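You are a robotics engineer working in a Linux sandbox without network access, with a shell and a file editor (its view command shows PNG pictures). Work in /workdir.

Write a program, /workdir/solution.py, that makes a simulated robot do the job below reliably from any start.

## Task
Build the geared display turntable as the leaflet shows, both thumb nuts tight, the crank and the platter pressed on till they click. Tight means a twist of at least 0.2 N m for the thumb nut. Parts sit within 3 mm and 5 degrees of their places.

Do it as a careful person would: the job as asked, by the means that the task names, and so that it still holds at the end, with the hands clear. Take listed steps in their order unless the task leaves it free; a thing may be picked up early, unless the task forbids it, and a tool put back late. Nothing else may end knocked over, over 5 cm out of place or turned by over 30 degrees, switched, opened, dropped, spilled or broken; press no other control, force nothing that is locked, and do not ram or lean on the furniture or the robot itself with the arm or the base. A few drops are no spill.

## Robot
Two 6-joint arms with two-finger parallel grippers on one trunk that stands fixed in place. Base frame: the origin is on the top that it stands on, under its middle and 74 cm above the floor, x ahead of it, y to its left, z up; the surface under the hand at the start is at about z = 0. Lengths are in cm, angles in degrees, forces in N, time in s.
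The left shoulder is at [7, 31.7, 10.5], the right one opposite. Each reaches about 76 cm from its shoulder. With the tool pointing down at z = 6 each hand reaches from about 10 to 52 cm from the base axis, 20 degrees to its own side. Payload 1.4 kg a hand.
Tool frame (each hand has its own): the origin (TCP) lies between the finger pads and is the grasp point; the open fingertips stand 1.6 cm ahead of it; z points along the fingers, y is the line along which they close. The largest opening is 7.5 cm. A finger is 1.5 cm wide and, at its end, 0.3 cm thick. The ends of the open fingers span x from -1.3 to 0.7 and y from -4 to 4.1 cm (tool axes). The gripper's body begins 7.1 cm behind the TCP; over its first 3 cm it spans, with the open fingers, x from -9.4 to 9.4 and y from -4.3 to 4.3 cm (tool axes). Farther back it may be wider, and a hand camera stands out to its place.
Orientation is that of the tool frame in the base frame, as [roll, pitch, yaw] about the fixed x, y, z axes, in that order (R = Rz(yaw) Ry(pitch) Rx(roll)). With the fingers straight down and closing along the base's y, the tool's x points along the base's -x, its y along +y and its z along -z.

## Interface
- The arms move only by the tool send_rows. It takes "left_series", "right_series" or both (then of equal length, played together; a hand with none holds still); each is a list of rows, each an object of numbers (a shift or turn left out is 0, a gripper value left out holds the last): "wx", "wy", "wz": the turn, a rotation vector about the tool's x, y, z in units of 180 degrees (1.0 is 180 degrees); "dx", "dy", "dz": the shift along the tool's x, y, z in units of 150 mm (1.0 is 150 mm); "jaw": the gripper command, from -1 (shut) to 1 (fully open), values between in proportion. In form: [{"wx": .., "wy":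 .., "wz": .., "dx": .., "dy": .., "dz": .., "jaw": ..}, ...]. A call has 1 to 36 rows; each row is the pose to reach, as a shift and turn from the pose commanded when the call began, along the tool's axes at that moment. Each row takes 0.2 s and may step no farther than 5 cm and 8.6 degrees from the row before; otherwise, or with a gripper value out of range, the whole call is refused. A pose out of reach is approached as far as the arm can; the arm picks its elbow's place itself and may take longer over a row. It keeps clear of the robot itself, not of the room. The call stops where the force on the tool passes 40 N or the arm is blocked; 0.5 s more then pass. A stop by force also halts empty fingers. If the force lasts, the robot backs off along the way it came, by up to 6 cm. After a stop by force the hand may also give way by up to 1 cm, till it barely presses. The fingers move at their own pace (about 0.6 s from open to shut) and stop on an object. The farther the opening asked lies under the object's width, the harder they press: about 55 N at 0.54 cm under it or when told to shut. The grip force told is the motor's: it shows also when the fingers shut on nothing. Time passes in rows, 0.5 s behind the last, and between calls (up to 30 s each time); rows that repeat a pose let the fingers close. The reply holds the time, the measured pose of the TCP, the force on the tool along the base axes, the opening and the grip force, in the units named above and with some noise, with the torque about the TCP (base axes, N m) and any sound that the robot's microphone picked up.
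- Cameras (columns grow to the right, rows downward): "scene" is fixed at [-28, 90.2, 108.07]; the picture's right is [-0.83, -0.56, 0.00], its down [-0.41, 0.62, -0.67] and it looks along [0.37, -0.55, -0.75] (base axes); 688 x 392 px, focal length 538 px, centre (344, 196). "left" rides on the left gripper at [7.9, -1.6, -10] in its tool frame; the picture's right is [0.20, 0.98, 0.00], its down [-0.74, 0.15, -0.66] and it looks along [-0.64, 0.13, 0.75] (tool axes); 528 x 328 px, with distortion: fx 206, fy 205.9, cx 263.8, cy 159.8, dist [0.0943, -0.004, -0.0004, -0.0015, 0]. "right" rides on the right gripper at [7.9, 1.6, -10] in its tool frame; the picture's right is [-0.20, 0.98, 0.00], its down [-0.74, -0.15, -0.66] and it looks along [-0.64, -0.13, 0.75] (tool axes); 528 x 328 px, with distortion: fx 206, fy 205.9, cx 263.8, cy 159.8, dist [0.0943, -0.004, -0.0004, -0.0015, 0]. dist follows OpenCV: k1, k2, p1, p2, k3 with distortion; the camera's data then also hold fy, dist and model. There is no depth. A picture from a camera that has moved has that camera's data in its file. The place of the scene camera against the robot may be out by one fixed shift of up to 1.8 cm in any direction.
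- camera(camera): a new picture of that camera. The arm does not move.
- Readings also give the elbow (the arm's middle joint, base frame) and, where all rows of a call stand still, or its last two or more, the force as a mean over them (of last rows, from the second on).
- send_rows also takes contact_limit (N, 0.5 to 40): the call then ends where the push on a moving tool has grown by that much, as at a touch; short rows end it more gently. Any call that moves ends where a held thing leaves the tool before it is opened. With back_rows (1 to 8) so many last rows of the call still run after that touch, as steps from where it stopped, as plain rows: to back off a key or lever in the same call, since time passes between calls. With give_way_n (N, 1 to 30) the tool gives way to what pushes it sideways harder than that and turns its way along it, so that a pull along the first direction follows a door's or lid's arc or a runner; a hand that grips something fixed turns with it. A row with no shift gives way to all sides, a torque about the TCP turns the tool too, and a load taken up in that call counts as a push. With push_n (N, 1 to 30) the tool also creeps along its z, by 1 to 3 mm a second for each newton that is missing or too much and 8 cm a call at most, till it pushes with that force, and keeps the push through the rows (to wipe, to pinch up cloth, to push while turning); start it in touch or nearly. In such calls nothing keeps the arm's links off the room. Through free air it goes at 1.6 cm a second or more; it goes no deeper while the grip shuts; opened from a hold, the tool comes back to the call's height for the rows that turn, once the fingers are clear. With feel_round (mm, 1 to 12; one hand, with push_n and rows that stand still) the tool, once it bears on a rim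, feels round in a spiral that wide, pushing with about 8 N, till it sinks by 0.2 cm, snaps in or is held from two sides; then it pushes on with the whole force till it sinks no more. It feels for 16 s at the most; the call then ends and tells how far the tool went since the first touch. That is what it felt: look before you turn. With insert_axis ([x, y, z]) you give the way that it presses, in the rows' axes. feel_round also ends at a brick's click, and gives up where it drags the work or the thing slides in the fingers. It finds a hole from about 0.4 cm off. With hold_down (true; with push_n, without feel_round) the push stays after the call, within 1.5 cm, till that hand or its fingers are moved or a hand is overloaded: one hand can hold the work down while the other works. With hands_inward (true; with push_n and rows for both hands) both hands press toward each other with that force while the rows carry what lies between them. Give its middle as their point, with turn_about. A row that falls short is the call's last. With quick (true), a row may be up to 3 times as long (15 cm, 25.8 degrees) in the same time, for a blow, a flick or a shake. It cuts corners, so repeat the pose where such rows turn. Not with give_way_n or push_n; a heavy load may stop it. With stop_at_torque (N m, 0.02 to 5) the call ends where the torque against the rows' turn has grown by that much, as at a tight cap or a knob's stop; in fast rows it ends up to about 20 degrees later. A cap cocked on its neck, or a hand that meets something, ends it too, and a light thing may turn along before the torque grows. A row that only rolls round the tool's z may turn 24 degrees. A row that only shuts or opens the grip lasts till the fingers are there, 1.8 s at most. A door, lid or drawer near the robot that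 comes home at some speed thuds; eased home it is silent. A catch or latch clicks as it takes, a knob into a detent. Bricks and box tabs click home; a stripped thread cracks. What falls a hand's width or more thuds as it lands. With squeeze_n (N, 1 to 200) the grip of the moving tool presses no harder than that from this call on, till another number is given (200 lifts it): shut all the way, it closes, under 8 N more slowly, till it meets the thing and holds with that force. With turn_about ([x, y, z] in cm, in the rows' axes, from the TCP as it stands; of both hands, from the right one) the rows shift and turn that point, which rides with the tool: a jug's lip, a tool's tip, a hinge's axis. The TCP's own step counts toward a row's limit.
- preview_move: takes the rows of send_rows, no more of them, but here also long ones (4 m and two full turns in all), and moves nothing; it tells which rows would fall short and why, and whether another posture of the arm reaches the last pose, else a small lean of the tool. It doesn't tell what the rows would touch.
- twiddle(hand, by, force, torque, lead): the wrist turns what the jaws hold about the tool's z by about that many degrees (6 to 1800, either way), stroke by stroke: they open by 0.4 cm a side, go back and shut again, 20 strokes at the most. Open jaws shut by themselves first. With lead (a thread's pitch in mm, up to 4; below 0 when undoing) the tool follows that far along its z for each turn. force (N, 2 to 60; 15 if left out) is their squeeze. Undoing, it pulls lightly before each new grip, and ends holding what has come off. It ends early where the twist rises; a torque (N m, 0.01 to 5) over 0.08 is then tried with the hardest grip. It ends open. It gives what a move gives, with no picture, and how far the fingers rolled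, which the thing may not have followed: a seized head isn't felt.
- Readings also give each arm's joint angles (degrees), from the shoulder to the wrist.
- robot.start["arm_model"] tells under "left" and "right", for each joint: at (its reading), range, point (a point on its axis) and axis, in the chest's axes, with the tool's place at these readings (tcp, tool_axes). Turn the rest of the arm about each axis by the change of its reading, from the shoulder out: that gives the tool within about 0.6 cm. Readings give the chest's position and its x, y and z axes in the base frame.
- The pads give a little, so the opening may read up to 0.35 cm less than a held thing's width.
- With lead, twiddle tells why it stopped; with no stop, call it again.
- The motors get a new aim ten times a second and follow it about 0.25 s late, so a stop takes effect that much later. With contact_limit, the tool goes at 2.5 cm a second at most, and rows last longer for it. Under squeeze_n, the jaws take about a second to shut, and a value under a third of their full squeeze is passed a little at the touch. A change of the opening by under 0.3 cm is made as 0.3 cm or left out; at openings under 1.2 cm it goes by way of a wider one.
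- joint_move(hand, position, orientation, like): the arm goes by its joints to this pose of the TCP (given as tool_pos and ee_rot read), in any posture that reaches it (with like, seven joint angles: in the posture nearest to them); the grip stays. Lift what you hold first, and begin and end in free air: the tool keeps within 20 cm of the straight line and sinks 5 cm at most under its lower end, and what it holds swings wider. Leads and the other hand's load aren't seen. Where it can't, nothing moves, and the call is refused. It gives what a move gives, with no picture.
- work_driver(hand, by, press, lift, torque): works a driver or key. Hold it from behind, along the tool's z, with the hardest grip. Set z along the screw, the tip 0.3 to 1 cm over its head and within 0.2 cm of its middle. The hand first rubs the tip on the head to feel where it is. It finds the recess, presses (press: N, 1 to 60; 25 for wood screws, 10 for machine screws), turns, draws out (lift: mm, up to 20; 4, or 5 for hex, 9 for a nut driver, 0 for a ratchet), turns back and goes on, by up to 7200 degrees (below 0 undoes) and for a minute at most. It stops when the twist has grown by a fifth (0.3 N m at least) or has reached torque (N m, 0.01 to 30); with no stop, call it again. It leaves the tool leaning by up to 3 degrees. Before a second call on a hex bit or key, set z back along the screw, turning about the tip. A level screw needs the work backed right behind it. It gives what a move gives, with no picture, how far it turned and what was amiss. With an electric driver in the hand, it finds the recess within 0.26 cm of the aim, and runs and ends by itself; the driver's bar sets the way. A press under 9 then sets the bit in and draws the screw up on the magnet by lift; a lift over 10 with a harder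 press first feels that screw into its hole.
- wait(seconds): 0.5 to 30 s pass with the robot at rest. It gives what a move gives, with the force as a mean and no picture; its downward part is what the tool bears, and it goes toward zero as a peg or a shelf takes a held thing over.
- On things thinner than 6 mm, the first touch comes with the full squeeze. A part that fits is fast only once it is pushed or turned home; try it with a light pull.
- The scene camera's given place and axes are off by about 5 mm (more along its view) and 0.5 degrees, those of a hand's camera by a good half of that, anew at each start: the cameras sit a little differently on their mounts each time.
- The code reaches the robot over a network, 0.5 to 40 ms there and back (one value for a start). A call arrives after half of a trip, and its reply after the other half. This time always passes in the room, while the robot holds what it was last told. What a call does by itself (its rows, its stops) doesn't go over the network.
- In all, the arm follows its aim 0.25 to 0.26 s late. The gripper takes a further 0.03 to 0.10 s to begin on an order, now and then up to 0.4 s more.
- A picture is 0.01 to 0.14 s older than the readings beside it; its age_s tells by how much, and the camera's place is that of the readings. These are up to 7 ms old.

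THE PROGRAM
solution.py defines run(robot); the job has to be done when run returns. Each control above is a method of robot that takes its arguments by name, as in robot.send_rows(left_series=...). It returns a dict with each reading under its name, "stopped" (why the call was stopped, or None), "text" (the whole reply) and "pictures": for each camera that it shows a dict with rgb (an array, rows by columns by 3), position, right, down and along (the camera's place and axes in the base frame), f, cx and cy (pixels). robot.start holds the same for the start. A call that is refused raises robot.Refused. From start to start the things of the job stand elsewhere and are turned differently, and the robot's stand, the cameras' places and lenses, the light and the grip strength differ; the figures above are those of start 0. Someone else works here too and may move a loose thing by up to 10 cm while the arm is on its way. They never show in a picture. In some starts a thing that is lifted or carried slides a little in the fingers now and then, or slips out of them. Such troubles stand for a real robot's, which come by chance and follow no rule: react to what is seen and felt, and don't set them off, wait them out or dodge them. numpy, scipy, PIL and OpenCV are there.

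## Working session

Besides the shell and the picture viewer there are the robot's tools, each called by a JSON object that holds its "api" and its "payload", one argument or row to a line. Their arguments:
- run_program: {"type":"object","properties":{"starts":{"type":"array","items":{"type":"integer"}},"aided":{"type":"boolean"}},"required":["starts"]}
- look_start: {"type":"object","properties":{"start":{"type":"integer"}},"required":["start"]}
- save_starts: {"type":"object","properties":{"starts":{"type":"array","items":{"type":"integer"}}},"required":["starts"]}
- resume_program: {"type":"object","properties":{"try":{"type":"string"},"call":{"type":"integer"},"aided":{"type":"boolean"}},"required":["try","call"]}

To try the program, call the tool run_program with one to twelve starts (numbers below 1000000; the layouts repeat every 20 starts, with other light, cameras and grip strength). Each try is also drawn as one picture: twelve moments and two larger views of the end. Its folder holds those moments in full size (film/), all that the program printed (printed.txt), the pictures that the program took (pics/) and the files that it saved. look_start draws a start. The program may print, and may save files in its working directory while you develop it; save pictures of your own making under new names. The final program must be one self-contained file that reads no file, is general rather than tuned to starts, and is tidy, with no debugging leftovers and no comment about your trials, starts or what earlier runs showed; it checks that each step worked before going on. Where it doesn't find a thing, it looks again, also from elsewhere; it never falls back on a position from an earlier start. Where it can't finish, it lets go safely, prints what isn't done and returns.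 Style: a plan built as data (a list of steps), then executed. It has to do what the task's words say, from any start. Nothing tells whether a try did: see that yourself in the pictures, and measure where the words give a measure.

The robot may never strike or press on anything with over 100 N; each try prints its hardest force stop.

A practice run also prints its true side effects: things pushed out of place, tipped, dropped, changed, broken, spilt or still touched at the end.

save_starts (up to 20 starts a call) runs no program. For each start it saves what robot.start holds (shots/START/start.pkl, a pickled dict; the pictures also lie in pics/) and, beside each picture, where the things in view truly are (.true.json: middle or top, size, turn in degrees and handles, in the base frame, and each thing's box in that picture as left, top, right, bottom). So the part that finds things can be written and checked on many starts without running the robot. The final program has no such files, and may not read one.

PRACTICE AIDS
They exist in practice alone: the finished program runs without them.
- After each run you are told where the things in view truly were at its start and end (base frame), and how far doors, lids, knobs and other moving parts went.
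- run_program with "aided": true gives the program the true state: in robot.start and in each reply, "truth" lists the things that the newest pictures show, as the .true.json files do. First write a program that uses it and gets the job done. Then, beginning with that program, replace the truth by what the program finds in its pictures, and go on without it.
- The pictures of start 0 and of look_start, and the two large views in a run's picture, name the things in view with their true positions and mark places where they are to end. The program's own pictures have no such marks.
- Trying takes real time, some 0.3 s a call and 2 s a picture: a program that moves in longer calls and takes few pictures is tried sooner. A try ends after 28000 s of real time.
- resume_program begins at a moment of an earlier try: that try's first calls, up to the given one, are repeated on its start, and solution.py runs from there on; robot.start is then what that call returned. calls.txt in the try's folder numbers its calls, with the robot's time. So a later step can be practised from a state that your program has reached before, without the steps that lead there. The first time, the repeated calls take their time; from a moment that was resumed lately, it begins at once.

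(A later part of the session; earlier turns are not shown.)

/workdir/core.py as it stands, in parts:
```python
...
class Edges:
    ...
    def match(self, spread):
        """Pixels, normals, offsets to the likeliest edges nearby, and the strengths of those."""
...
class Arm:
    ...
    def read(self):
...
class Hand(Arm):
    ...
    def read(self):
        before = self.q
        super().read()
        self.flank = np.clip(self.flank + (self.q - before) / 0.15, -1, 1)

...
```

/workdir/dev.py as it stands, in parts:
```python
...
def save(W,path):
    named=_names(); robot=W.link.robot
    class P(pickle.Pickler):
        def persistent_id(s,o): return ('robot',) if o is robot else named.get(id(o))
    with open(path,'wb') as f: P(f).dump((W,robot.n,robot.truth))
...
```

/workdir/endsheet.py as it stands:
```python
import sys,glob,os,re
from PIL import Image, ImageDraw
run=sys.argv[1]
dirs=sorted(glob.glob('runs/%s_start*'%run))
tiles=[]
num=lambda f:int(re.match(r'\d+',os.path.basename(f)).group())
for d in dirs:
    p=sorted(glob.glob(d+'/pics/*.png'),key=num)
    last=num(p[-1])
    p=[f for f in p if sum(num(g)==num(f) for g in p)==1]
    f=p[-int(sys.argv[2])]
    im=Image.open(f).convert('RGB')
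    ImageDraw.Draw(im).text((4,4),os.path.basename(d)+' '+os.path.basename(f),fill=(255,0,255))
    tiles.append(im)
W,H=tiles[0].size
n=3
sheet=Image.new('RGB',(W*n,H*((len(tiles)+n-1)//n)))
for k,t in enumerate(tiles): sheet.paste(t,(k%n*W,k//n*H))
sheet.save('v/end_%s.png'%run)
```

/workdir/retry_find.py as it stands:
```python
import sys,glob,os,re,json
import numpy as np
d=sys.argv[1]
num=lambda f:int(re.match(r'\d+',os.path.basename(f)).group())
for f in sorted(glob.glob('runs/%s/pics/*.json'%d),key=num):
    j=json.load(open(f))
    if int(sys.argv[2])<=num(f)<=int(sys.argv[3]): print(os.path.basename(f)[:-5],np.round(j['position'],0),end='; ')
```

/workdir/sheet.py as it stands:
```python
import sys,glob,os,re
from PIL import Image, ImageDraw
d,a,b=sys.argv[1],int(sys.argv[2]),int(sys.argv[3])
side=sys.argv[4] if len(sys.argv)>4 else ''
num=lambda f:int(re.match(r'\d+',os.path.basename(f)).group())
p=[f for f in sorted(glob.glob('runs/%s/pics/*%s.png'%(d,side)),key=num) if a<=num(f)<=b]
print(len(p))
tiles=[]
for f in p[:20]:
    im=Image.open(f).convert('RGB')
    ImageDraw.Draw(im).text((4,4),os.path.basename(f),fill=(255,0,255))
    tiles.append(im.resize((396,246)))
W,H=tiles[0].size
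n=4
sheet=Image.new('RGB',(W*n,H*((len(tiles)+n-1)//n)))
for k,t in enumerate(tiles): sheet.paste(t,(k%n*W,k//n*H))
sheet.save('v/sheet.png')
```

{"api": "run_program", "payload": {
  "starts": [222,223,224,225,226,227,228,229,230,231,232,233]
}}

```text
start 222: the program ran to its end; ended at 2126 s after 1174 calls; force stops 0; side effects: none; picture: runs/044_start222/film.png
truly, at the start (base frame, cm): turntable base middle [23.9, 7.4, 2.8], turned 161.0 degrees; small gear middle [32.5, 36.7, 2.4], turned -90.0 degrees; double gear middle [32.5, 30.0, 1.4], turned -90.0 degrees; tall gear middle [32.5, 22.5, 3.0], turned -90.0 degrees; spacer middle [24.9, 30.3, 1.8], turned -112.0 degrees; spacer middle [26.9, 20.2, 1.8], turned -73.0 degrees; bridge middle [22.3, -22.5, 1.7], turned -90.0 degrees; thumb nut middle [28.1, -14.0, 1.2], turned -90.0 degrees; thumb nut middle [27.1, -23.1, 1.2], turned 85.0 degrees; hand crank middle [35.0, -15.5, 1.9], turned -90.0 degrees; platter middle [36.0, -24.5, 2.3], turned 111.0 degrees; gear tray middle [28.5, 29.5, 1.0], turned -90.0 degrees; platter tray middle [29.5, -22.5, 0.7], turned -90.0 degrees; turntable leaflet middle [55.3, -1.1, 13.3], turned -88.0 degrees
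truly, at the end (base frame, cm): turntable base middle [23.8, 7.4, 2.8], turned 161.0 degrees; double gear middle [24.3, 7.2, 3.1], turned -140.0 degrees; bridge middle [23.8, 7.4, 4.3], turned 161.0 degrees; thumb nut middle [15.5, 10.3, 5.3], turned 1.0 degrees; thumb nut middle [32.1, 4.5, 5.3], turned -6.0 degrees; hand crank middle [28.1, 5.9, 6.6], turned -103.0 degrees; platter middle [20.5, 8.5, 8.2], turned 174.0 degrees; gear tray middle [28.5, 29.5, 1.0], turned -90.0 degrees; platter tray middle [29.5, -22.5, 0.7], turned -90.0 degrees
The turntable is built.

start 223: the program ran to its end; ended at 2005 s after 1126 calls; force stops 0; side effects: none; picture: runs/044_start223/film.png
truly, at the start (base frame, cm): turntable base middle [21.7, 5.9, 2.8], turned -90.0 degrees; axle middle [22.3, 30.5, 3.0], turned -90.0 degrees; axle middle [22.3, 26.5, 3.0], turned -90.0 degrees; small gear middle [30.6, 36.4, 2.4], turned -76.0 degrees; double gear middle [32.5, 30.0, 1.4], turned -90.0 degrees; tall gear middle [31.8, 20.6, 3.1], turned -112.0 degrees; spacer middle [26.5, 36.9, 1.8], turned 71.0 degrees; spacer middle [26.9, 31.7, 1.8], turned -158.0 degrees; bridge middle [22.3, -22.5, 1.7], turned -90.0 degrees; thumb nut middle [28.1, -14.0, 1.2], turned -90.0 degrees; thumb nut middle [26.3, -18.1, 1.2], turned -90.0 degrees; hand crank middle [35.0, -15.5, 1.9], turned -90.0 degrees; platter middle [35.4, -31.5, 2.3], turned 52.0 degrees; gear tray middle [28.5, 29.5, 1.0], turned -90.0 degrees; platter tray middle [29.5, -22.5, 0.7], turned -90.0 degrees; turntable leaflet middle [55.3, 7.9, 13.3], turned -93.0 degrees
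truly, at the end (base frame, cm): turntable base middle [21.7, 5.9, 2.8], turned -90.0 degrees; tall gear middle [21.7, 2.4, 4.7], turned -155.0 degrees; spacer middle [21.7, -2.8, 2.8], turned -13.0 degrees; bridge middle [21.7, 5.9, 4.3], turned -91.0 degrees; platter middle [21.7, 2.4, 8.2], turned 12.0 degrees; gear tray middle [28.5, 29.5, 1.0], turned -90.0 degrees; platter tray middle [29.5, -22.5, 0.7], turned -90.0 degrees
The turntable is built.

start 224: the program ran to its end; ended at 2116 s after 1193 calls; force stops 0; side effects: none; picture: runs/044_start224/film.png
truly, at the start (base frame, cm): turntable base middle [27.7, -11.4, 2.8], turned -174.0 degrees; axle middle [21.5, 20.6, 3.0], turned -94.0 degrees; axle middle [21.2, 16.6, 3.0], turned -94.0 degrees; axle middle [20.9, 12.6, 3.0], turned -94.0 degrees; small gear middle [32.1, 26.1, 2.4], turned -94.0 degrees; double gear middle [31.6, 19.4, 1.4], turned -94.0 degrees; tall gear middle [31.1, 11.9, 3.0], turned -94.0 degrees; spacer middle [23.9, 24.8, 1.8], turned 43.0 degrees; bridge middle [20.6, -31.4, 1.7], turned -89.0 degrees; thumb nut middle [28.1, -23.0, 1.2], turned 121.0 degrees; thumb nut middle [30.0, -30.3, 1.2], turned -107.0 degrees; hand crank middle [33.3, -24.2, 1.9], turned -89.0 degrees; platter middle [34.5, -39.5, 2.3], turned -25.0 degrees; platter tray middle [27.8, -31.3, 0.7], turned -89.0 degrees; gear tray middle [27.6, 19.2, 1.0], turned -94.0 degrees; turntable leaflet middle [57.4, -8.8, 13.3], turned -79.0 degrees
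truly, at the end (base frame, cm): turntable base middle [27.7, -11.4, 2.8], turned -174.0 degrees; small gear middle [32.2, -10.9, 4.1], turned -146.0 degrees; double gear middle [28.2, -11.4, 3.1], turned -132.0 degrees; tall gear middle [24.2, -11.8, 4.7], turned -115.0 degrees; bridge middle [27.7, -11.4, 4.3], turned -174.0 degrees; thumb nut middle [18.9, -12.3, 5.3], turned 134.0 degrees; thumb nut middle [36.4, -10.5, 5.3], turned -69.0 degrees; hand crank middle [32.2, -10.9, 6.6], turned -64.0 degrees; platter middle [24.2, -11.8, 8.2], turned 26.0 degrees; platter tray middle [27.8, -31.3, 0.7], turned -90.0 degrees; gear tray middle [27.8, 19.2, 1.0], turned -94.0 degrees
The turntable is built.

start 225: the program ran to its end; ended at 1975 s after 1089 calls; force stops 0; side effects: none; picture: runs/044_start225/film.png
truly, at the start (base frame, cm): turntable base middle [22.0, -3.7, 2.8], turned 175.0 degrees; small gear middle [32.5, 26.7, 2.4], turned -90.0 degrees; double gear middle [32.5, 20.0, 1.4], turned -90.0 degrees; tall gear middle [32.5, 12.5, 3.0], turned -90.0 degrees; spacer middle [23.1, 24.1, 1.8], turned 28.0 degrees; spacer middle [25.9, 14.2, 1.8], turned -62.0 degrees; bridge middle [22.6, -33.0, 1.7], turned -83.0 degrees; thumb nut middle [28.5, -30.0, 1.2], turned 70.0 degrees; thumb nut middle [33.2, -20.7, 1.2], turned -49.0 degrees; hand crank middle [35.7, -26.8, 1.9], turned -118.0 degrees; platter middle [34.6, -36.8, 2.3], turned -83.0 degrees; platter tray middle [29.8, -32.2, 0.7], turned -83.0 degrees; gear tray middle [28.5, 19.5, 1.0], turned -90.0 degrees; turntable leaflet middle [54.8, 2.2, 13.3], turned -91.0 degrees
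truly, at the end (base frame, cm): turntable base middle [21.9, -3.7, 2.8], turned 175.0 degrees; double gear middle [22.4, -3.8, 3.1], turned -148.0 degrees; bridge middle [22.0, -3.7, 4.3], turned 174.0 degrees; thumb nut middle [30.7, -4.5, 5.3], turned 89.0 degrees; thumb nut middle [13.2, -2.9, 5.3], turned -4.0 degrees; hand crank middle [26.4, -4.1, 6.6], turned -73.0 degrees; platter middle [18.4, -3.4, 8.2], turned -8.0 degrees; platter tray middle [29.8, -32.2, 0.7], turned -83.0 degrees; gear tray middle [28.6, 19.6, 1.0], turned -90.0 degrees
The turntable is built.

start 226: the program ran to its end; ended at 1945 s after 1090 calls; force stops 0; side effects: none; picture: runs/044_start226/film.png
truly, at the start (base frame, cm): turntable base middle [23.7, 13.2, 2.8], turned -9.0 degrees; axle middle [23.0, 40.5, 3.0], turned -85.0 degrees; axle middle [23.4, 36.5, 3.0], turned -85.0 degrees; axle middle [23.7, 32.5, 3.0], turned -85.0 degrees; small gear middle [22.0, 46.0, 2.4], turned 155.0 degrees; double gear middle [33.2, 40.9, 1.4], turned -85.0 degrees; tall gear middle [33.9, 33.5, 3.0], turned -85.0 degrees; spacer middle [27.2, 42.7, 1.8], turned 34.0 degrees; spacer middle [28.1, 37.0, 1.8], turned -85.0 degrees; bridge middle [22.2, -15.0, 1.7], turned -96.0 degrees; thumb nut middle [28.8, -7.2, 1.2], turned -96.0 degrees; thumb nut middle [28.3, -12.4, 1.2], turned -96.0 degrees; hand crank middle [35.7, -12.9, 1.9], turned 20.0 degrees; platter middle [33.0, -21.4, 2.3], turned -96.0 degrees; gear tray middle [29.2, 40.1, 1.0], turned -85.0 degrees; platter tray middle [29.3, -15.8, 0.7], turned -96.0 degrees
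truly, at the end (base frame, cm): turntable base middle [23.6, 13.2, 2.8], turned -9.0 degrees; small gear middle [19.2, 13.9, 4.1], turned 73.0 degrees; double gear middle [23.1, 13.3, 3.1], turned -151.0 degrees; tall gear middle [27.1, 12.7, 4.7], turned -127.0 degrees; spacer middle [32.3, 11.8, 2.8], turned -61.0 degrees; spacer middle [15.0, 14.7, 2.8], turned -166.0 degrees; bridge middle [23.6, 13.1, 4.3], turned -9.0 degrees; thumb nut middle [32.3, 11.8, 5.3], turned -48.0 degrees; thumb nut middle [15.0, 14.6, 5.3], turned -11.0 degrees; hand crank middle [19.2, 13.9, 6.6], turned 28.0 degrees; platter middle [27.1, 12.7, 8.2], turned -50.0 degrees; gear tray middle [29.2, 40.2, 1.0], turned -84.0 degrees; platter tray middle [29.3, -15.8, 0.7], turned -96.0 degrees
red gear: the red gear is not where it was
The turntable is built.

start 227: the program ran to its end; ended at 2092 s after 1156 calls; force stops 0; side effects: none; picture: runs/044_start227/film.png
truly, at the start (base frame, cm): turntable base middle [25.0, 1.6, 2.8], turned 40.0 degrees; small gear middle [31.6, 36.6, 2.4], turned -92.0 degrees; double gear middle [31.4, 29.9, 1.4], turned -92.0 degrees; tall gear middle [31.2, 22.4, 3.0], turned -92.0 degrees; spacer middle [25.2, 36.9, 1.8], turned -56.0 degrees; spacer middle [25.9, 26.6, 1.8], turned -92.0 degrees; bridge middle [22.3, -22.5, 1.7], turned -90.0 degrees; thumb nut middle [28.1, -14.0, 1.2], turned -90.0 degrees; thumb nut middle [29.5, -19.5, 1.2], turned 37.0 degrees; hand crank middle [35.0, -15.5, 1.9], turned -90.0 degrees; platter middle [31.7, -29.7, 2.3], turned -68.0 degrees; gear tray middle [27.4, 29.6, 1.0], turned -92.0 degrees; platter tray middle [29.5, -22.5, 0.7], turned -90.0 degrees; turntable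 leaflet middle [56.0, 3.8, 13.3], turned -98.0 degrees
truly, at the end (base frame, cm): turntable base middle [24.9, 1.6, 2.8], turned 40.0 degrees; double gear middle [24.6, 1.4, 3.1], turned -151.0 degrees; tall gear middle [27.6, 3.9, 4.7], turned -121.0 degrees; spacer middle [18.2, -3.9, 2.8], turned -153.0 degrees; bridge middle [25.0, 1.7, 4.3], turned 39.0 degrees; thumb nut middle [18.2, -4.0, 5.3], turned 56.0 degrees; hand crank middle [21.5, -1.2, 6.6], turned -21.0 degrees; platter middle [27.6, 3.9, 8.2], turned -9.0 degrees; gear tray middle [27.5, 29.6, 1.0], turned -92.0 degrees; platter tray middle [29.5, -22.5, 0.7], turned -90.0 degrees
The turntable is built.

start 228: the program ran to its end; ended at 2059 s after 1174 calls; force stops 0; side effects: none; picture: runs/044_start228/film.png
truly, at the start (base frame, cm): turntable base middle [27.5, 4.0, 2.8], turned 172.0 degrees; small gear middle [34.0, 37.4, 2.4], turned -90.0 degrees; double gear middle [33.9, 30.7, 1.4], turned -90.0 degrees; tall gear middle [33.9, 23.2, 3.0], turned -90.0 degrees; spacer middle [28.9, 35.8, 1.8], turned 82.0 degrees; spacer middle [26.4, 29.0, 1.8], turned 30.0 degrees; bridge middle [19.6, -24.5, 1.7], turned -95.0 degrees; thumb nut middle [28.7, -15.9, 1.2], turned 170.0 degrees; thumb nut middle [28.3, -23.4, 1.2], turned -35.0 degrees; hand crank middle [34.2, -15.5, 1.9], turned -139.0 degrees; platter middle [30.4, -30.7, 2.3], turned -95.0 degrees; gear tray middle [29.9, 30.2, 1.0], turned -90.0 degrees; platter tray middle [26.7, -25.1, 0.7], turned -95.0 degrees; turntable leaflet middle [56.8, -1.4, 13.3], turned -83.0 degrees
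truly, at the end (base frame, cm): turntable base middle [27.4, 4.0, 2.8], turned 172.0 degrees; double gear middle [27.9, 3.9, 3.1], turned -143.0 degrees; bridge middle [27.4, 4.0, 4.3], turned 171.0 degrees; thumb nut middle [18.7, 5.3, 5.3], turned -148.0 degrees; thumb nut middle [36.1, 2.7, 5.3], turned -33.0 degrees; hand crank middle [31.9, 3.3, 6.6], turned -170.0 degrees; platter middle [24.0, 4.5, 8.2], turned -37.0 degrees; gear tray middle [29.9, 30.3, 1.0], turned -90.0 degrees; platter tray middle [26.7, -25.1, 0.7], turned -95.0 degrees
The turntable is built.

start 229: the program ran to its end; ended at 2106 s after 1155 calls; force stops 0; side effects: none; picture: runs/044_start229/film.png
truly, at the start (base frame, cm): turntable base middle [15.5, 4.4, 2.8], turned 74.0 degrees; axle middle [17.3, 30.5, 3.0], turned -90.0 degrees; axle middle [17.3, 26.5, 3.0], turned -90.0 degrees; axle middle [17.3, 22.5, 3.0], turned -90.0 degrees; small gear middle [27.5, 36.7, 2.4], turned -90.0 degrees; double gear middle [27.5, 30.0, 1.4], turned -90.0 degrees; tall gear middle [27.5, 22.5, 3.0], turned -90.0 degrees; spacer middle [22.7, 36.7, 1.8], turned -176.0 degrees; spacer middle [21.9, 30.1, 1.8], turned -150.0 degrees; bridge middle [17.3, -22.5, 1.7], turned -90.0 degrees; thumb nut middle [23.1, -14.0, 1.2], turned -90.0 degrees; thumb nut middle [23.1, -19.2, 1.2], turned -90.0 degrees; hand crank middle [31.4, -19.5, 1.9], turned -104.0 degrees; platter middle [25.3, -31.5, 2.3], turned 19.0 degrees; gear tray middle [23.5, 29.5, 1.0], turned -90.0 degrees; platter tray middle [24.5, -22.5, 0.7], turned -90.0 degrees
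truly, at the end (base frame, cm): turntable base middle [15.5, 4.4, 2.8], turned 74.0 degrees; double gear middle [15.4, 4.0, 3.1], turned -162.0 degrees; tall gear middle [16.4, 7.8, 4.7], turned -130.0 degrees; spacer middle [13.1, -4.0, 2.8], turned 98.0 degrees; bridge middle [15.5, 4.5, 4.3], turned 74.0 degrees; thumb nut middle [13.1, -4.0, 5.3], turned -72.0 degrees; thumb nut middle [17.9, 12.9, 5.3], turned -60.0 degrees; hand crank middle [14.3, 0.1, 6.6], turned -48.0 degrees; platter middle [16.4, 7.8, 8.2], turned 69.0 degrees; gear tray middle [23.5, 29.6, 1.0], turned -90.0 degrees; platter tray middle [24.5, -22.5, 0.7], turned -90.0 degrees; turntable leaflet middle [51.3, 10.3, 13.3], turned -101.0 degrees
first thumb nut: the fingers missed the first thumb nut
The turntable is built.

start 230: the program ran to its end; ended at 1916 s after 1025 calls; force stops 0; side effects: none; picture: runs/044_start230/film.png
truly, at the start (base frame, cm): turntable base middle [20.9, 12.9, 2.8], turned 2.0 degrees; axle middle [22.4, 40.9, 3.0], turned -92.0 degrees; axle middle [22.3, 36.9, 3.0], turned -92.0 degrees; axle middle [22.1, 32.9, 3.0], turned -92.0 degrees; small gear middle [32.8, 46.8, 2.4], turned -92.0 degrees; double gear middle [32.6, 40.1, 1.4], turned -92.0 degrees; tall gear middle [32.8, 30.9, 3.1], turned -146.0 degrees; spacer middle [27.1, 47.4, 1.8], turned 29.0 degrees; spacer middle [27.1, 36.8, 1.8], turned -92.0 degrees; bridge middle [21.8, -11.2, 1.7], turned -99.0 degrees; thumb nut middle [28.9, -3.7, 1.2], turned -99.0 degrees; thumb nut middle [28.0, -8.8, 1.2], turned -99.0 degrees; hand crank middle [35.4, -6.2, 1.9], turned -99.0 degrees; gear tray middle [28.6, 39.7, 1.0], turned -92.0 degrees; platter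 tray middle [28.9, -12.3, 0.7], turned -99.0 degrees
truly, at the end (base frame, cm): turntable base middle [20.9, 12.9, 2.8], turned 3.0 degrees; small gear middle [16.4, 12.7, 4.1], turned -172.0 degrees; double gear middle [20.4, 12.9, 3.1], turned -152.0 degrees; tall gear middle [24.4, 13.0, 4.7], turned 168.0 degrees; spacer middle [12.1, 12.5, 2.8], turned 128.0 degrees; bridge middle [20.9, 12.9, 4.3], turned 2.0 degrees; thumb nut middle [29.7, 13.3, 5.3], turned -102.0 degrees; thumb nut middle [12.1, 12.5, 5.3], turned 159.0 degrees; hand crank middle [16.4, 12.7, 6.6], turned 14.0 degrees; platter middle [24.4, 13.0, 8.2], turned 67.0 degrees; gear tray middle [28.5, 39.9, 1.0], turned -91.0 degrees; platter tray middle [29.0, -12.4, 0.7], turned -99.0 degrees; turntable leaflet middle [57.5, 15.6, 13.3], turned -84.0 degrees
The turntable is built.

start 231: the program ran to its end; ended at 2114 s after 1145 calls; force stops 0; side effects: none; picture: runs/044_start231/film.png
truly, at the start (base frame, cm): turntable base middle [28.7, 0.3, 2.8], turned 175.0 degrees; small gear middle [31.4, 36.7, 2.4], turned -84.0 degrees; double gear middle [32.1, 30.0, 1.4], turned -84.0 degrees; tall gear middle [28.6, 21.0, 3.0], turned -60.0 degrees; spacer middle [20.6, 34.3, 1.8], turned -177.0 degrees; spacer middle [25.8, 30.9, 1.8], turned -135.0 degrees; bridge middle [22.3, -22.5, 1.7], turned -90.0 degrees; thumb nut middle [28.1, -14.0, 1.2], turned -90.0 degrees; thumb nut middle [33.3, -12.3, 1.2], turned 2.0 degrees; platter middle [32.7, -29.4, 2.3], turned 163.0 degrees; gear tray middle [28.2, 29.1, 1.0], turned -84.0 degrees; platter tray middle [29.5, -22.5, 0.7], turned -90.0 degrees; turntable leaflet middle [55.9, 5.4, 13.3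], turned -96.0 degrees
truly, at the end (base frame, cm): turntable base middle [28.7, 0.3, 2.8], turned 175.0 degrees; small gear middle [33.2, -0.1, 4.1], turned 160.0 degrees; double gear middle [29.2, 0.3, 3.1], turned -122.0 degrees; tall gear middle [25.2, 0.7, 4.7], turned -95.0 degrees; bridge middle [28.7, 0.4, 4.3], turned 175.0 degrees; thumb nut middle [37.4, -0.5, 5.3], turned -107.0 degrees; thumb nut middle [19.9, 1.2, 5.3], turned -39.0 degrees; hand crank middle [33.2, -0.1, 6.6], turned 115.0 degrees; platter middle [25.2, 0.7, 8.2], turned -141.0 degrees; gear tray middle [28.2, 29.1, 1.0], turned -84.0 degrees; platter tray middle [29.5, -22.5, 0.7], turned -90.0 degrees
The turntable is built.

start 232: the program ran to its end; ended at 2089 s after 1152 calls; force stops 0; side effects: none; picture: runs/044_start232/film.png
truly, at the start (base frame, cm): turntable base middle [22.9, -2.1, 2.8], turned 0.0 degrees; axle middle [22.6, 29.5, 3.0], turned -91.0 degrees; axle middle [22.5, 25.5, 3.0], turned -91.0 degrees; axle middle [22.4, 21.5, 3.0], turned -91.0 degrees; small gear middle [32.9, 35.5, 2.4], turned -91.0 degrees; double gear middle [32.8, 28.8, 1.4], turned -91.0 degrees; tall gear middle [32.9, 19.4, 3.1], turned -79.0 degrees; spacer middle [27.5, 32.2, 1.8], turned -91.0 degrees; spacer middle [23.4, 34.7, 1.8], turned 86.0 degrees; bridge middle [22.1, -21.8, 1.7], turned -95.0 degrees; thumb nut middle [33.7, -20.2, 1.2], turned 81.0 degrees; hand crank middle [35.3, -16.0, 1.9], turned -95.0 degrees; platter middle [30.7, -29.6, 2.3], turned 52.0 degrees; gear tray middle [28.8, 28.3, 1.0], turned -91.0 degrees; platter tray middle [29.2, -22.5, 0.7], turned -95.0 degrees; turntable leaflet middle [56.6, 12.2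, 13.3], turned -90.0 degrees
truly, at the end (base frame, cm): turntable base middle [22.9, -2.2, 2.8], turned 0.0 degrees; gear tray middle [28.8, 28.3, 1.0], turned -91.0 degrees; platter tray middle [29.2, -22.5, 0.7], turned -95.0 degrees; turntable leaflet middle [56.6, 12.2, 13.3], turned -90.0 degrees
The turntable is built.

start 233: the program ran to its end; ended at 2261 s after 1240 calls; force stops 0; side effects: none; picture: runs/044_start233/film.png
truly, at the start (base frame, cm): turntable base middle [28.2, 1.7, 2.8], turned 160.0 degrees; axle middle [22.2, 30.9, 3.0], turned -84.0 degrees; axle middle [22.6, 27.0, 3.0], turned -84.0 degrees; axle middle [23.0, 23.0, 3.0], turned -84.0 degrees; small gear middle [22.6, 36.6, 2.4], turned -122.0 degrees; double gear middle [32.4, 31.5, 1.4], turned -84.0 degrees; tall gear middle [33.2, 24.0, 3.0], turned -84.0 degrees; spacer middle [19.3, 37.4, 1.8], turned 163.0 degrees; spacer middle [27.4, 27.5, 1.8], turned -84.0 degrees; bridge middle [22.0, -20.5, 1.7], turned -99.0 degrees; thumb nut middle [29.9, -14.0, 1.2], turned 96.0 degrees; thumb nut middle [31.1, -20.0, 1.2], turned 131.0 degrees; hand crank middle [35.7, -15.6, 1.9], turned -99.0 degrees; platter middle [32.0, -28.9, 2.3], turned -104.0 degrees; gear tray middle [28.5, 30.6, 1.0], turned -84.0 degrees; platter tray middle [29.2, -21.6, 0.7], turned -99.0 degrees
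truly, at the end (base frame, cm): turntable base middle [28.2, 1.7, 2.8], turned 160.0 degrees; spacer middle [20.0, 4.8, 2.8], turned 1.0 degrees; bridge middle [28.3, 1.7, 4.3], turned 160.0 degrees; thumb nut middle [36.5, -1.3, 5.3], turned 36.0 degrees; hand crank middle [32.5, 0.2, 6.6], turned -16.0 degrees; gear tray middle [28.5, 30.7, 1.0], turned -84.0 degrees; platter tray middle [29.1, -21.6, 0.7], turned -99.0 degrees; turntable leaflet middle [53.5, 17.1, 13.3], turned -85.0 degrees
yellow axle: the yellow axle is not where it was
yellow axle: the yellow axle is not where it was
red gear: the red gear is not where it was
The turntable is built.
```

```bash
cd /workdir; python endsheet.py 044 1
```

```text
(no output)
```

View /workdir/v/end_044.png

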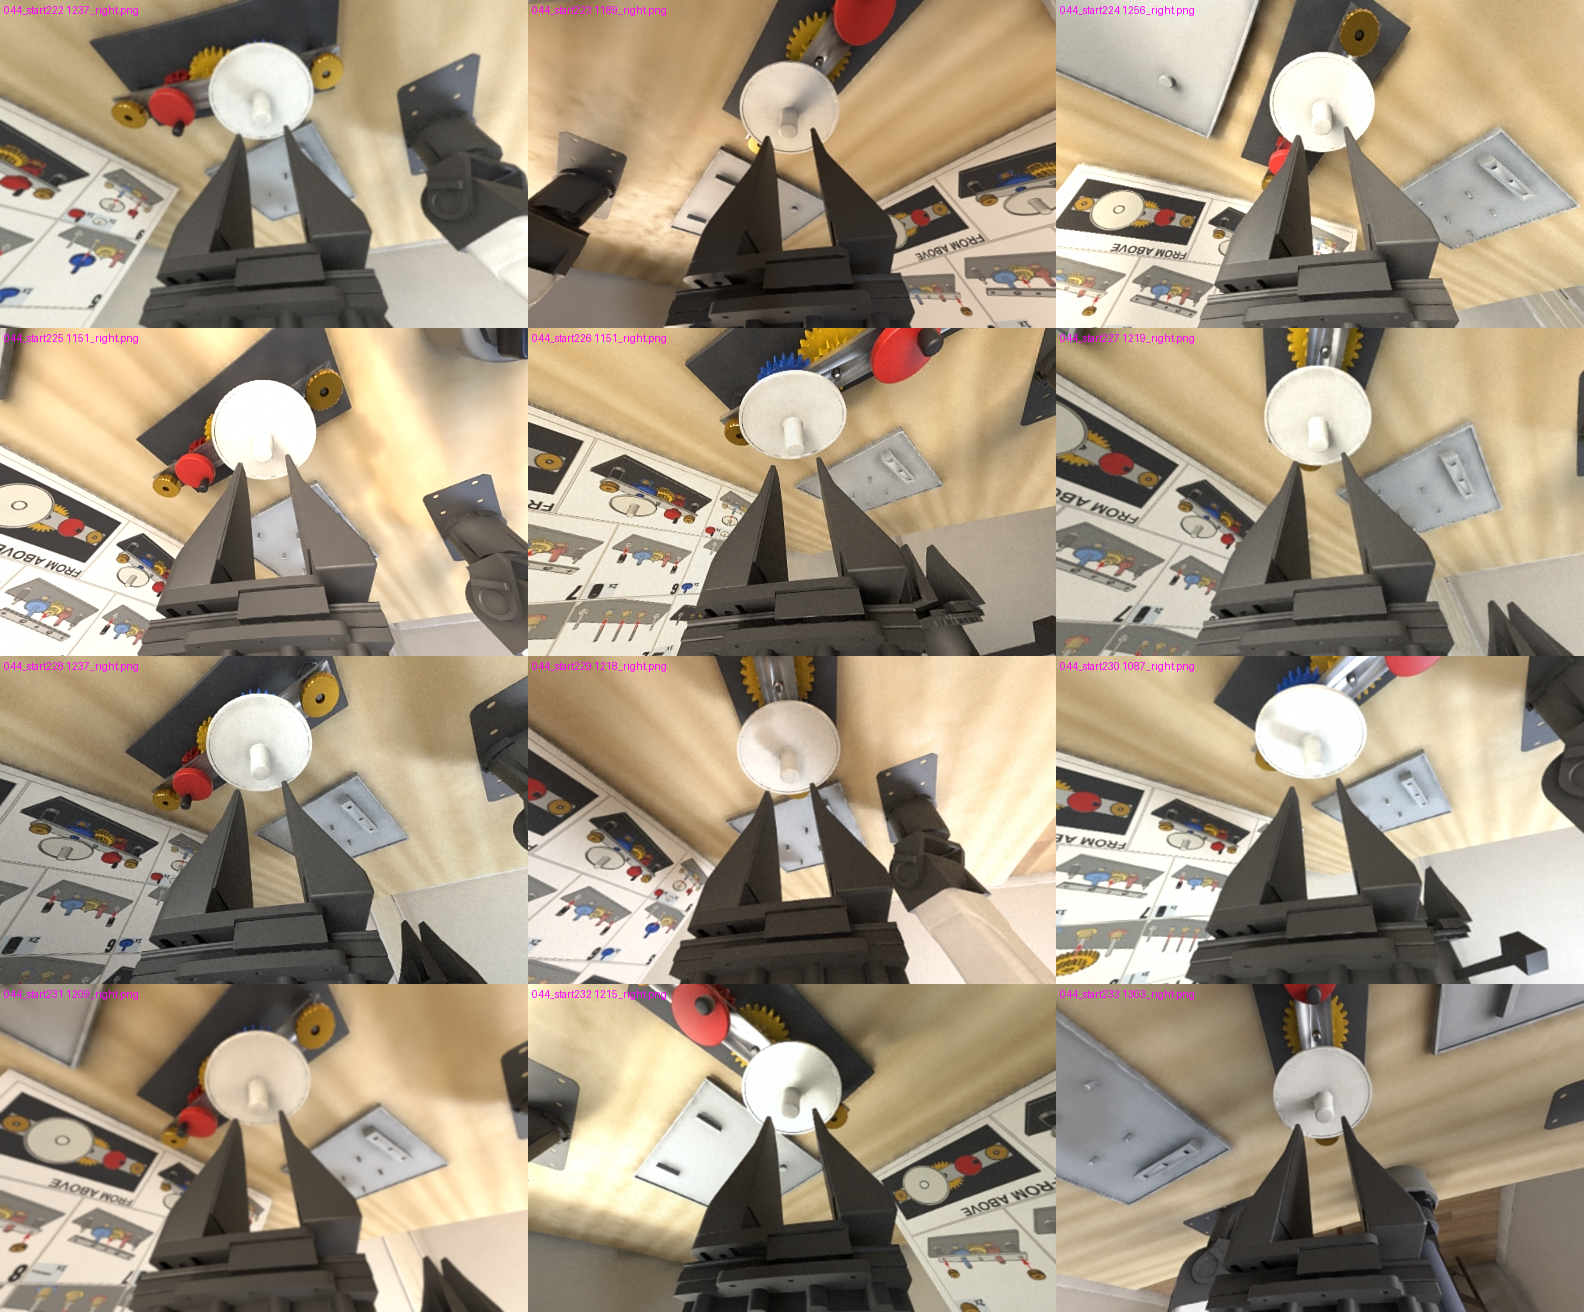

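View /workdir/runs/044_start232/film.png

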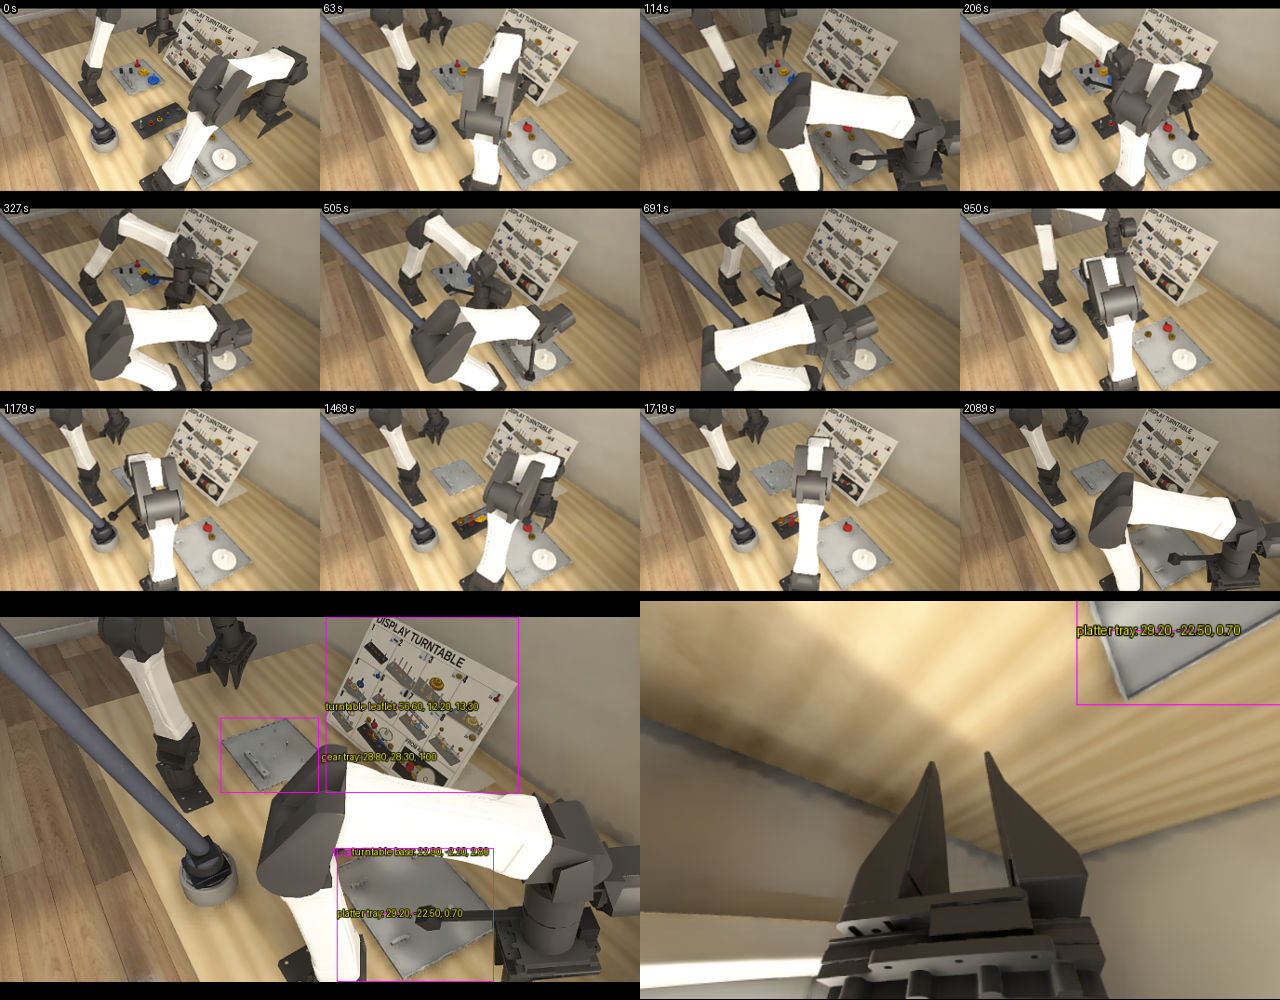

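```bash
cd /workdir; python - <<'E'
from PIL import Image, ImageDraw
import glob,os,re
num=lambda f:int(re.match(r'\d+',os.path.basename(f)).group())
sheet=Image.new('RGB',(792*2,492*2))
for k,s in enumerate((223,227,232,233)):
    p=sorted(glob.glob('runs/044_start%d/pics/*.png'%s),key=num)
    f=p[-4]
    im=Image.open(f).convert('RGB').resize((792,492),Image.LANCZOS); ImageDraw.Draw(im).text((4,4),'%d %s'%(s,os.path.basename(f)),fill=(255,0,255))
    sheet.paste(im,(k%2*792,k//2*492))
sheet.save('v/sheet2.png')
E
python retry_find.py 044_start229 690 790; python sheet.py 044_start229 690 775 right
```

```text
695_left [36. 22. 15.]; 696_right [11. -4. 16.]; 701_left [36. 22. 15.]; 702_right [11. -4. 16.]; 706_left [36. 22. 15.]; 707_right [11. -4. 18.]; 711_right [ 16. -18.  17.]; 714_right [ 16. -18.  14.]; 716_right [ 16. -18.  12.]; 727_right [ 10. -23.  25.]; 729_right [ 22. -29.  25.]; 731_right [  7. -10.  25.]; 736_right [ 12. -18.  17.]; 739_right [ 12. -18.  14.]; 741_right [ 12. -18.  12.]; 750_right [  9. -11.  23.]; 754_left [29. 22. 12.]; 755_right [  9. -11.  19.]; 759_left [29. 22. 12.]; 760_right [  9. -11.  17.]; 762_left [29. 22. 12.]; 763_right [  9. -11.  17.]; 766_left [29. 22. 12.]; 767_right [  9. -11.  17.]; 769_left [29. 22. 12.]; 770_right [  9. -11.  17.]; 774_left [29. 22. 12.]; 775_right [  9. -11.  20.]; 778_right [22. -3. 18.]; 781_right [22. -3. 16.]; 786_right [22. -3. 16.]; 19
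```

View /workdir/v/sheet2.png

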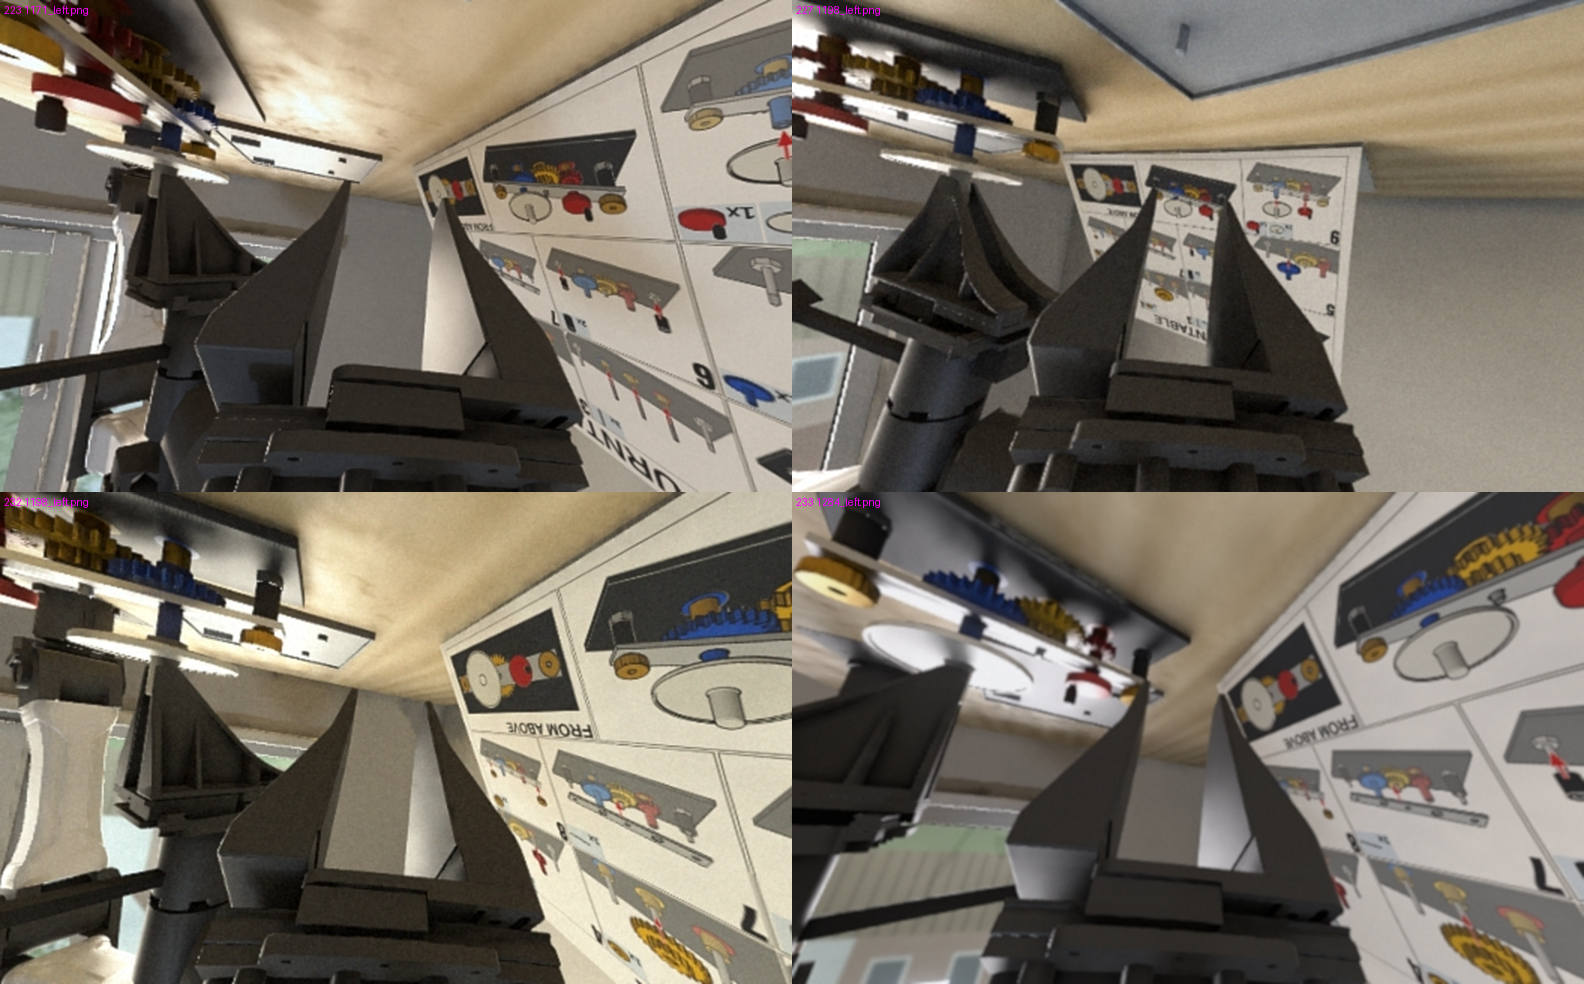

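View /workdir/v/sheet.png

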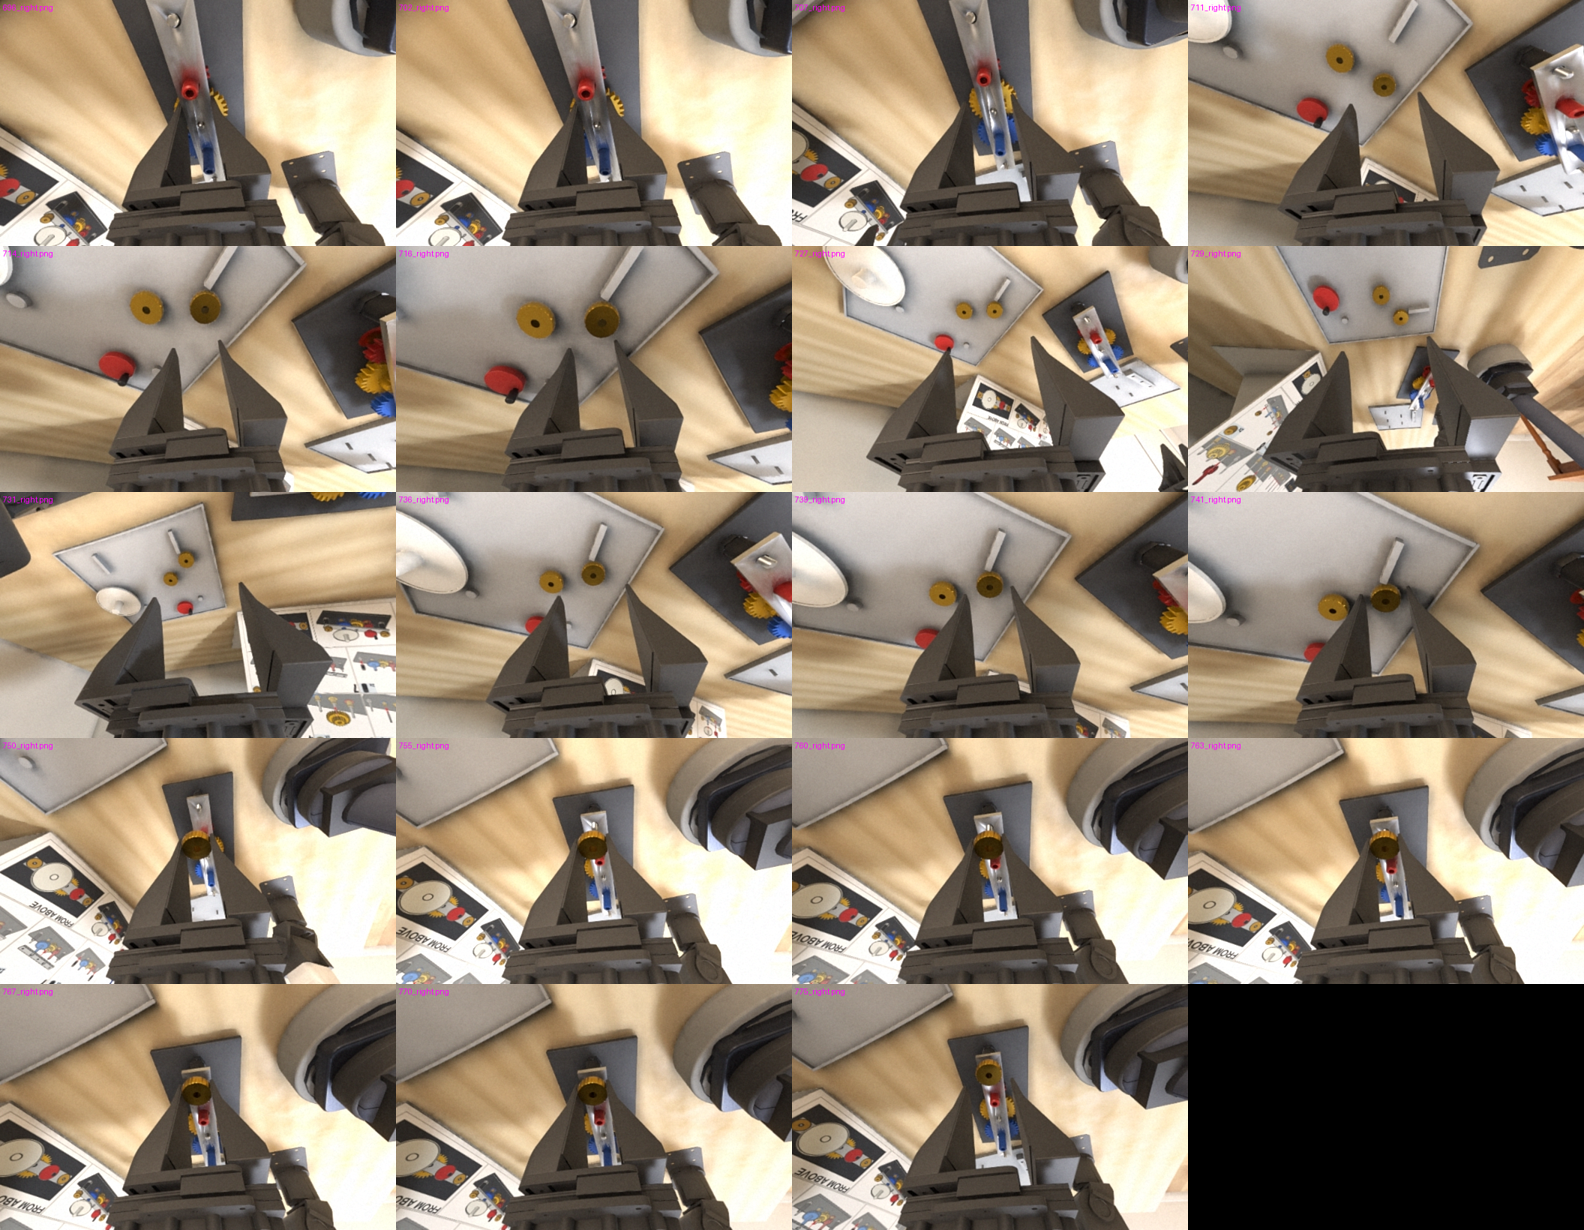

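```bash
cd /workdir; cmp solution.py core.py && echo same; wc solution.py; grep -n "#" solution.py | cut -c1-190; python - <<'E'
import ast,re,collections
s=open('solution.py').read(); t=ast.parse(s)
names=[n.name for n in ast.walk(t) if isinstance(n,(ast.FunctionDef,ast.ClassDef))]
names+=[x.id for n in t.body if isinstance(n,ast.Assign) for tt in n.targets for x in ast.walk(tt) if isinstance(x,ast.Name)]
print('unused:',[n for n in set(names) if len(re.findall(r'\b%s\b'%n,s))<2])
print('prints:',re.findall(r'print\(.*',s))
print('longest line',max(map(len,s.splitlines())))
E
```

```text
same
  2467  15159 123847 solution.py
18:# ---------------------------------------------------------------- poses (4 x 4 matrices, cm)
103:# ---------------------------------------------------------------- solids
105:PAINTS = {  # usual colour, and by how much the light may change it
305:# ---------------------------------------------------------------- pictures and fitting
603:# ---------------------------------------------------------------- arms
607:STIFFNESS = np.array([80, 80, 80, 10, 10, 10.0])       # N m per radian
608:FRICTION = np.array([0.45, 1.05, 1.0, 0.8, 0.8, 0.85])  # degrees by which a moving joint trails
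609:SCATTER = np.array([0.07, 0.18, 0.2, 0.12, 0.07, 0.12])  # degrees by which a joint's landing varies
709:            before = min(roll, roll - 2 * unit(roll), key=lambda way: norm(way - before))      # goes on past half a turn
847:# ---------------------------------------------------------------- the kit, as the leaflet draws it
849:RED_X, YELLOW_X, BLUE_X, STUD_X = -4.5, -0.5, 3.5, 8.8      # along the base
928:                 ((-2.4, 0, 0.1), 7)]       # each with its drawback
950:# ---------------------------------------------------------------- the robot's own shape
954:                   (-3.0, 0.73, -4.57, 0.19, 1.485), (-4.6, 0.74, -5.61, 0.2, 2.14)]   # z, two x, inner and outer y
981:                      + [(-4.5, 0, -13, 3.8), (6.5, 0, -13.5, 3.2)])      # x, y, z and radius in the tool's frame
989:# ---------------------------------------------------------------- where things truly are
1057:        self.grasped, self.share = np.eye(4), 0.0       # how it last surely lay in the fingers, and how well that fitted
1058:        self.picked = None                              # how it lay there at first, if that is surer than pictures are
1059:        self.posts, self.sightings = [], []             # from where it has been watched, and where it was thought to have fallen
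1060:        self.grips, self.turns = [], 0.0                # the grips tried on it, and how far it has been screwed on
1081:    PLAY = 0.12         # degrees that a joint lies off for no known reason
1213:# ---------------------------------------------------------------- moving about
1355:# ---------------------------------------------------------------- finding things
1625:                    if fixture is self.trays['right']:      # it looks the same both ways round
1713:# ---------------------------------------------------------------- looking for what has moved or fallen
1791:        if T is None and kind is AXLE and fallen[0][0] > 0.14:      # two parallel edges prove little by themselves
1812:# ---------------------------------------------------------------- picking and placing
1814:PAD = np.array([0.1, 0.0, 1.6])     # where a gripped part's axis leaves the fingertips
1815:RISE = 5.5      # from this far above, the hand comes straight down to a grip or a seat
1817:STEEP_PITCHES = (0, 15, -15, 30, -30, 38, -38, 46, -46, 55, -55, 75, -75, 90, -90)      # for a part that leans or lies
1891:        nearer.send([nearer.aim] * 3, opening=opening_for(part.kind))       # the robot's guard goes by the present opening
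1933:        confirmed = part.kind is AXLE and not fallen and len(part.grips) > 2       # faint from here, but found again from elsewhere
1950:        part.picked = part.local if part.kind is AXLE and not fallen else None     # its faint edges fit in many places
2164:# ---------------------------------------------------------------- the job
2166:# An entry tells where along a part and how high a hole meets its pin, how deep it must sink, and the pin if that is loose.
2170:TIGHT = 0.38        # N m as read, which leaves room for the wrist's friction above the 0.2 that is asked
2173:THREAD_TURNS = 6    # from the start of the thread to the nut's seat
unused: ['__len__', '__getitem__']
prints: ["print('%s: %s' % (step.name, trouble))", "print('survey: %s' % trouble)", "print('Not done: %s.' % ', '.join(step.name for step in to_do) if to_do else 'The turntable is built.')"]
longest line 144
```

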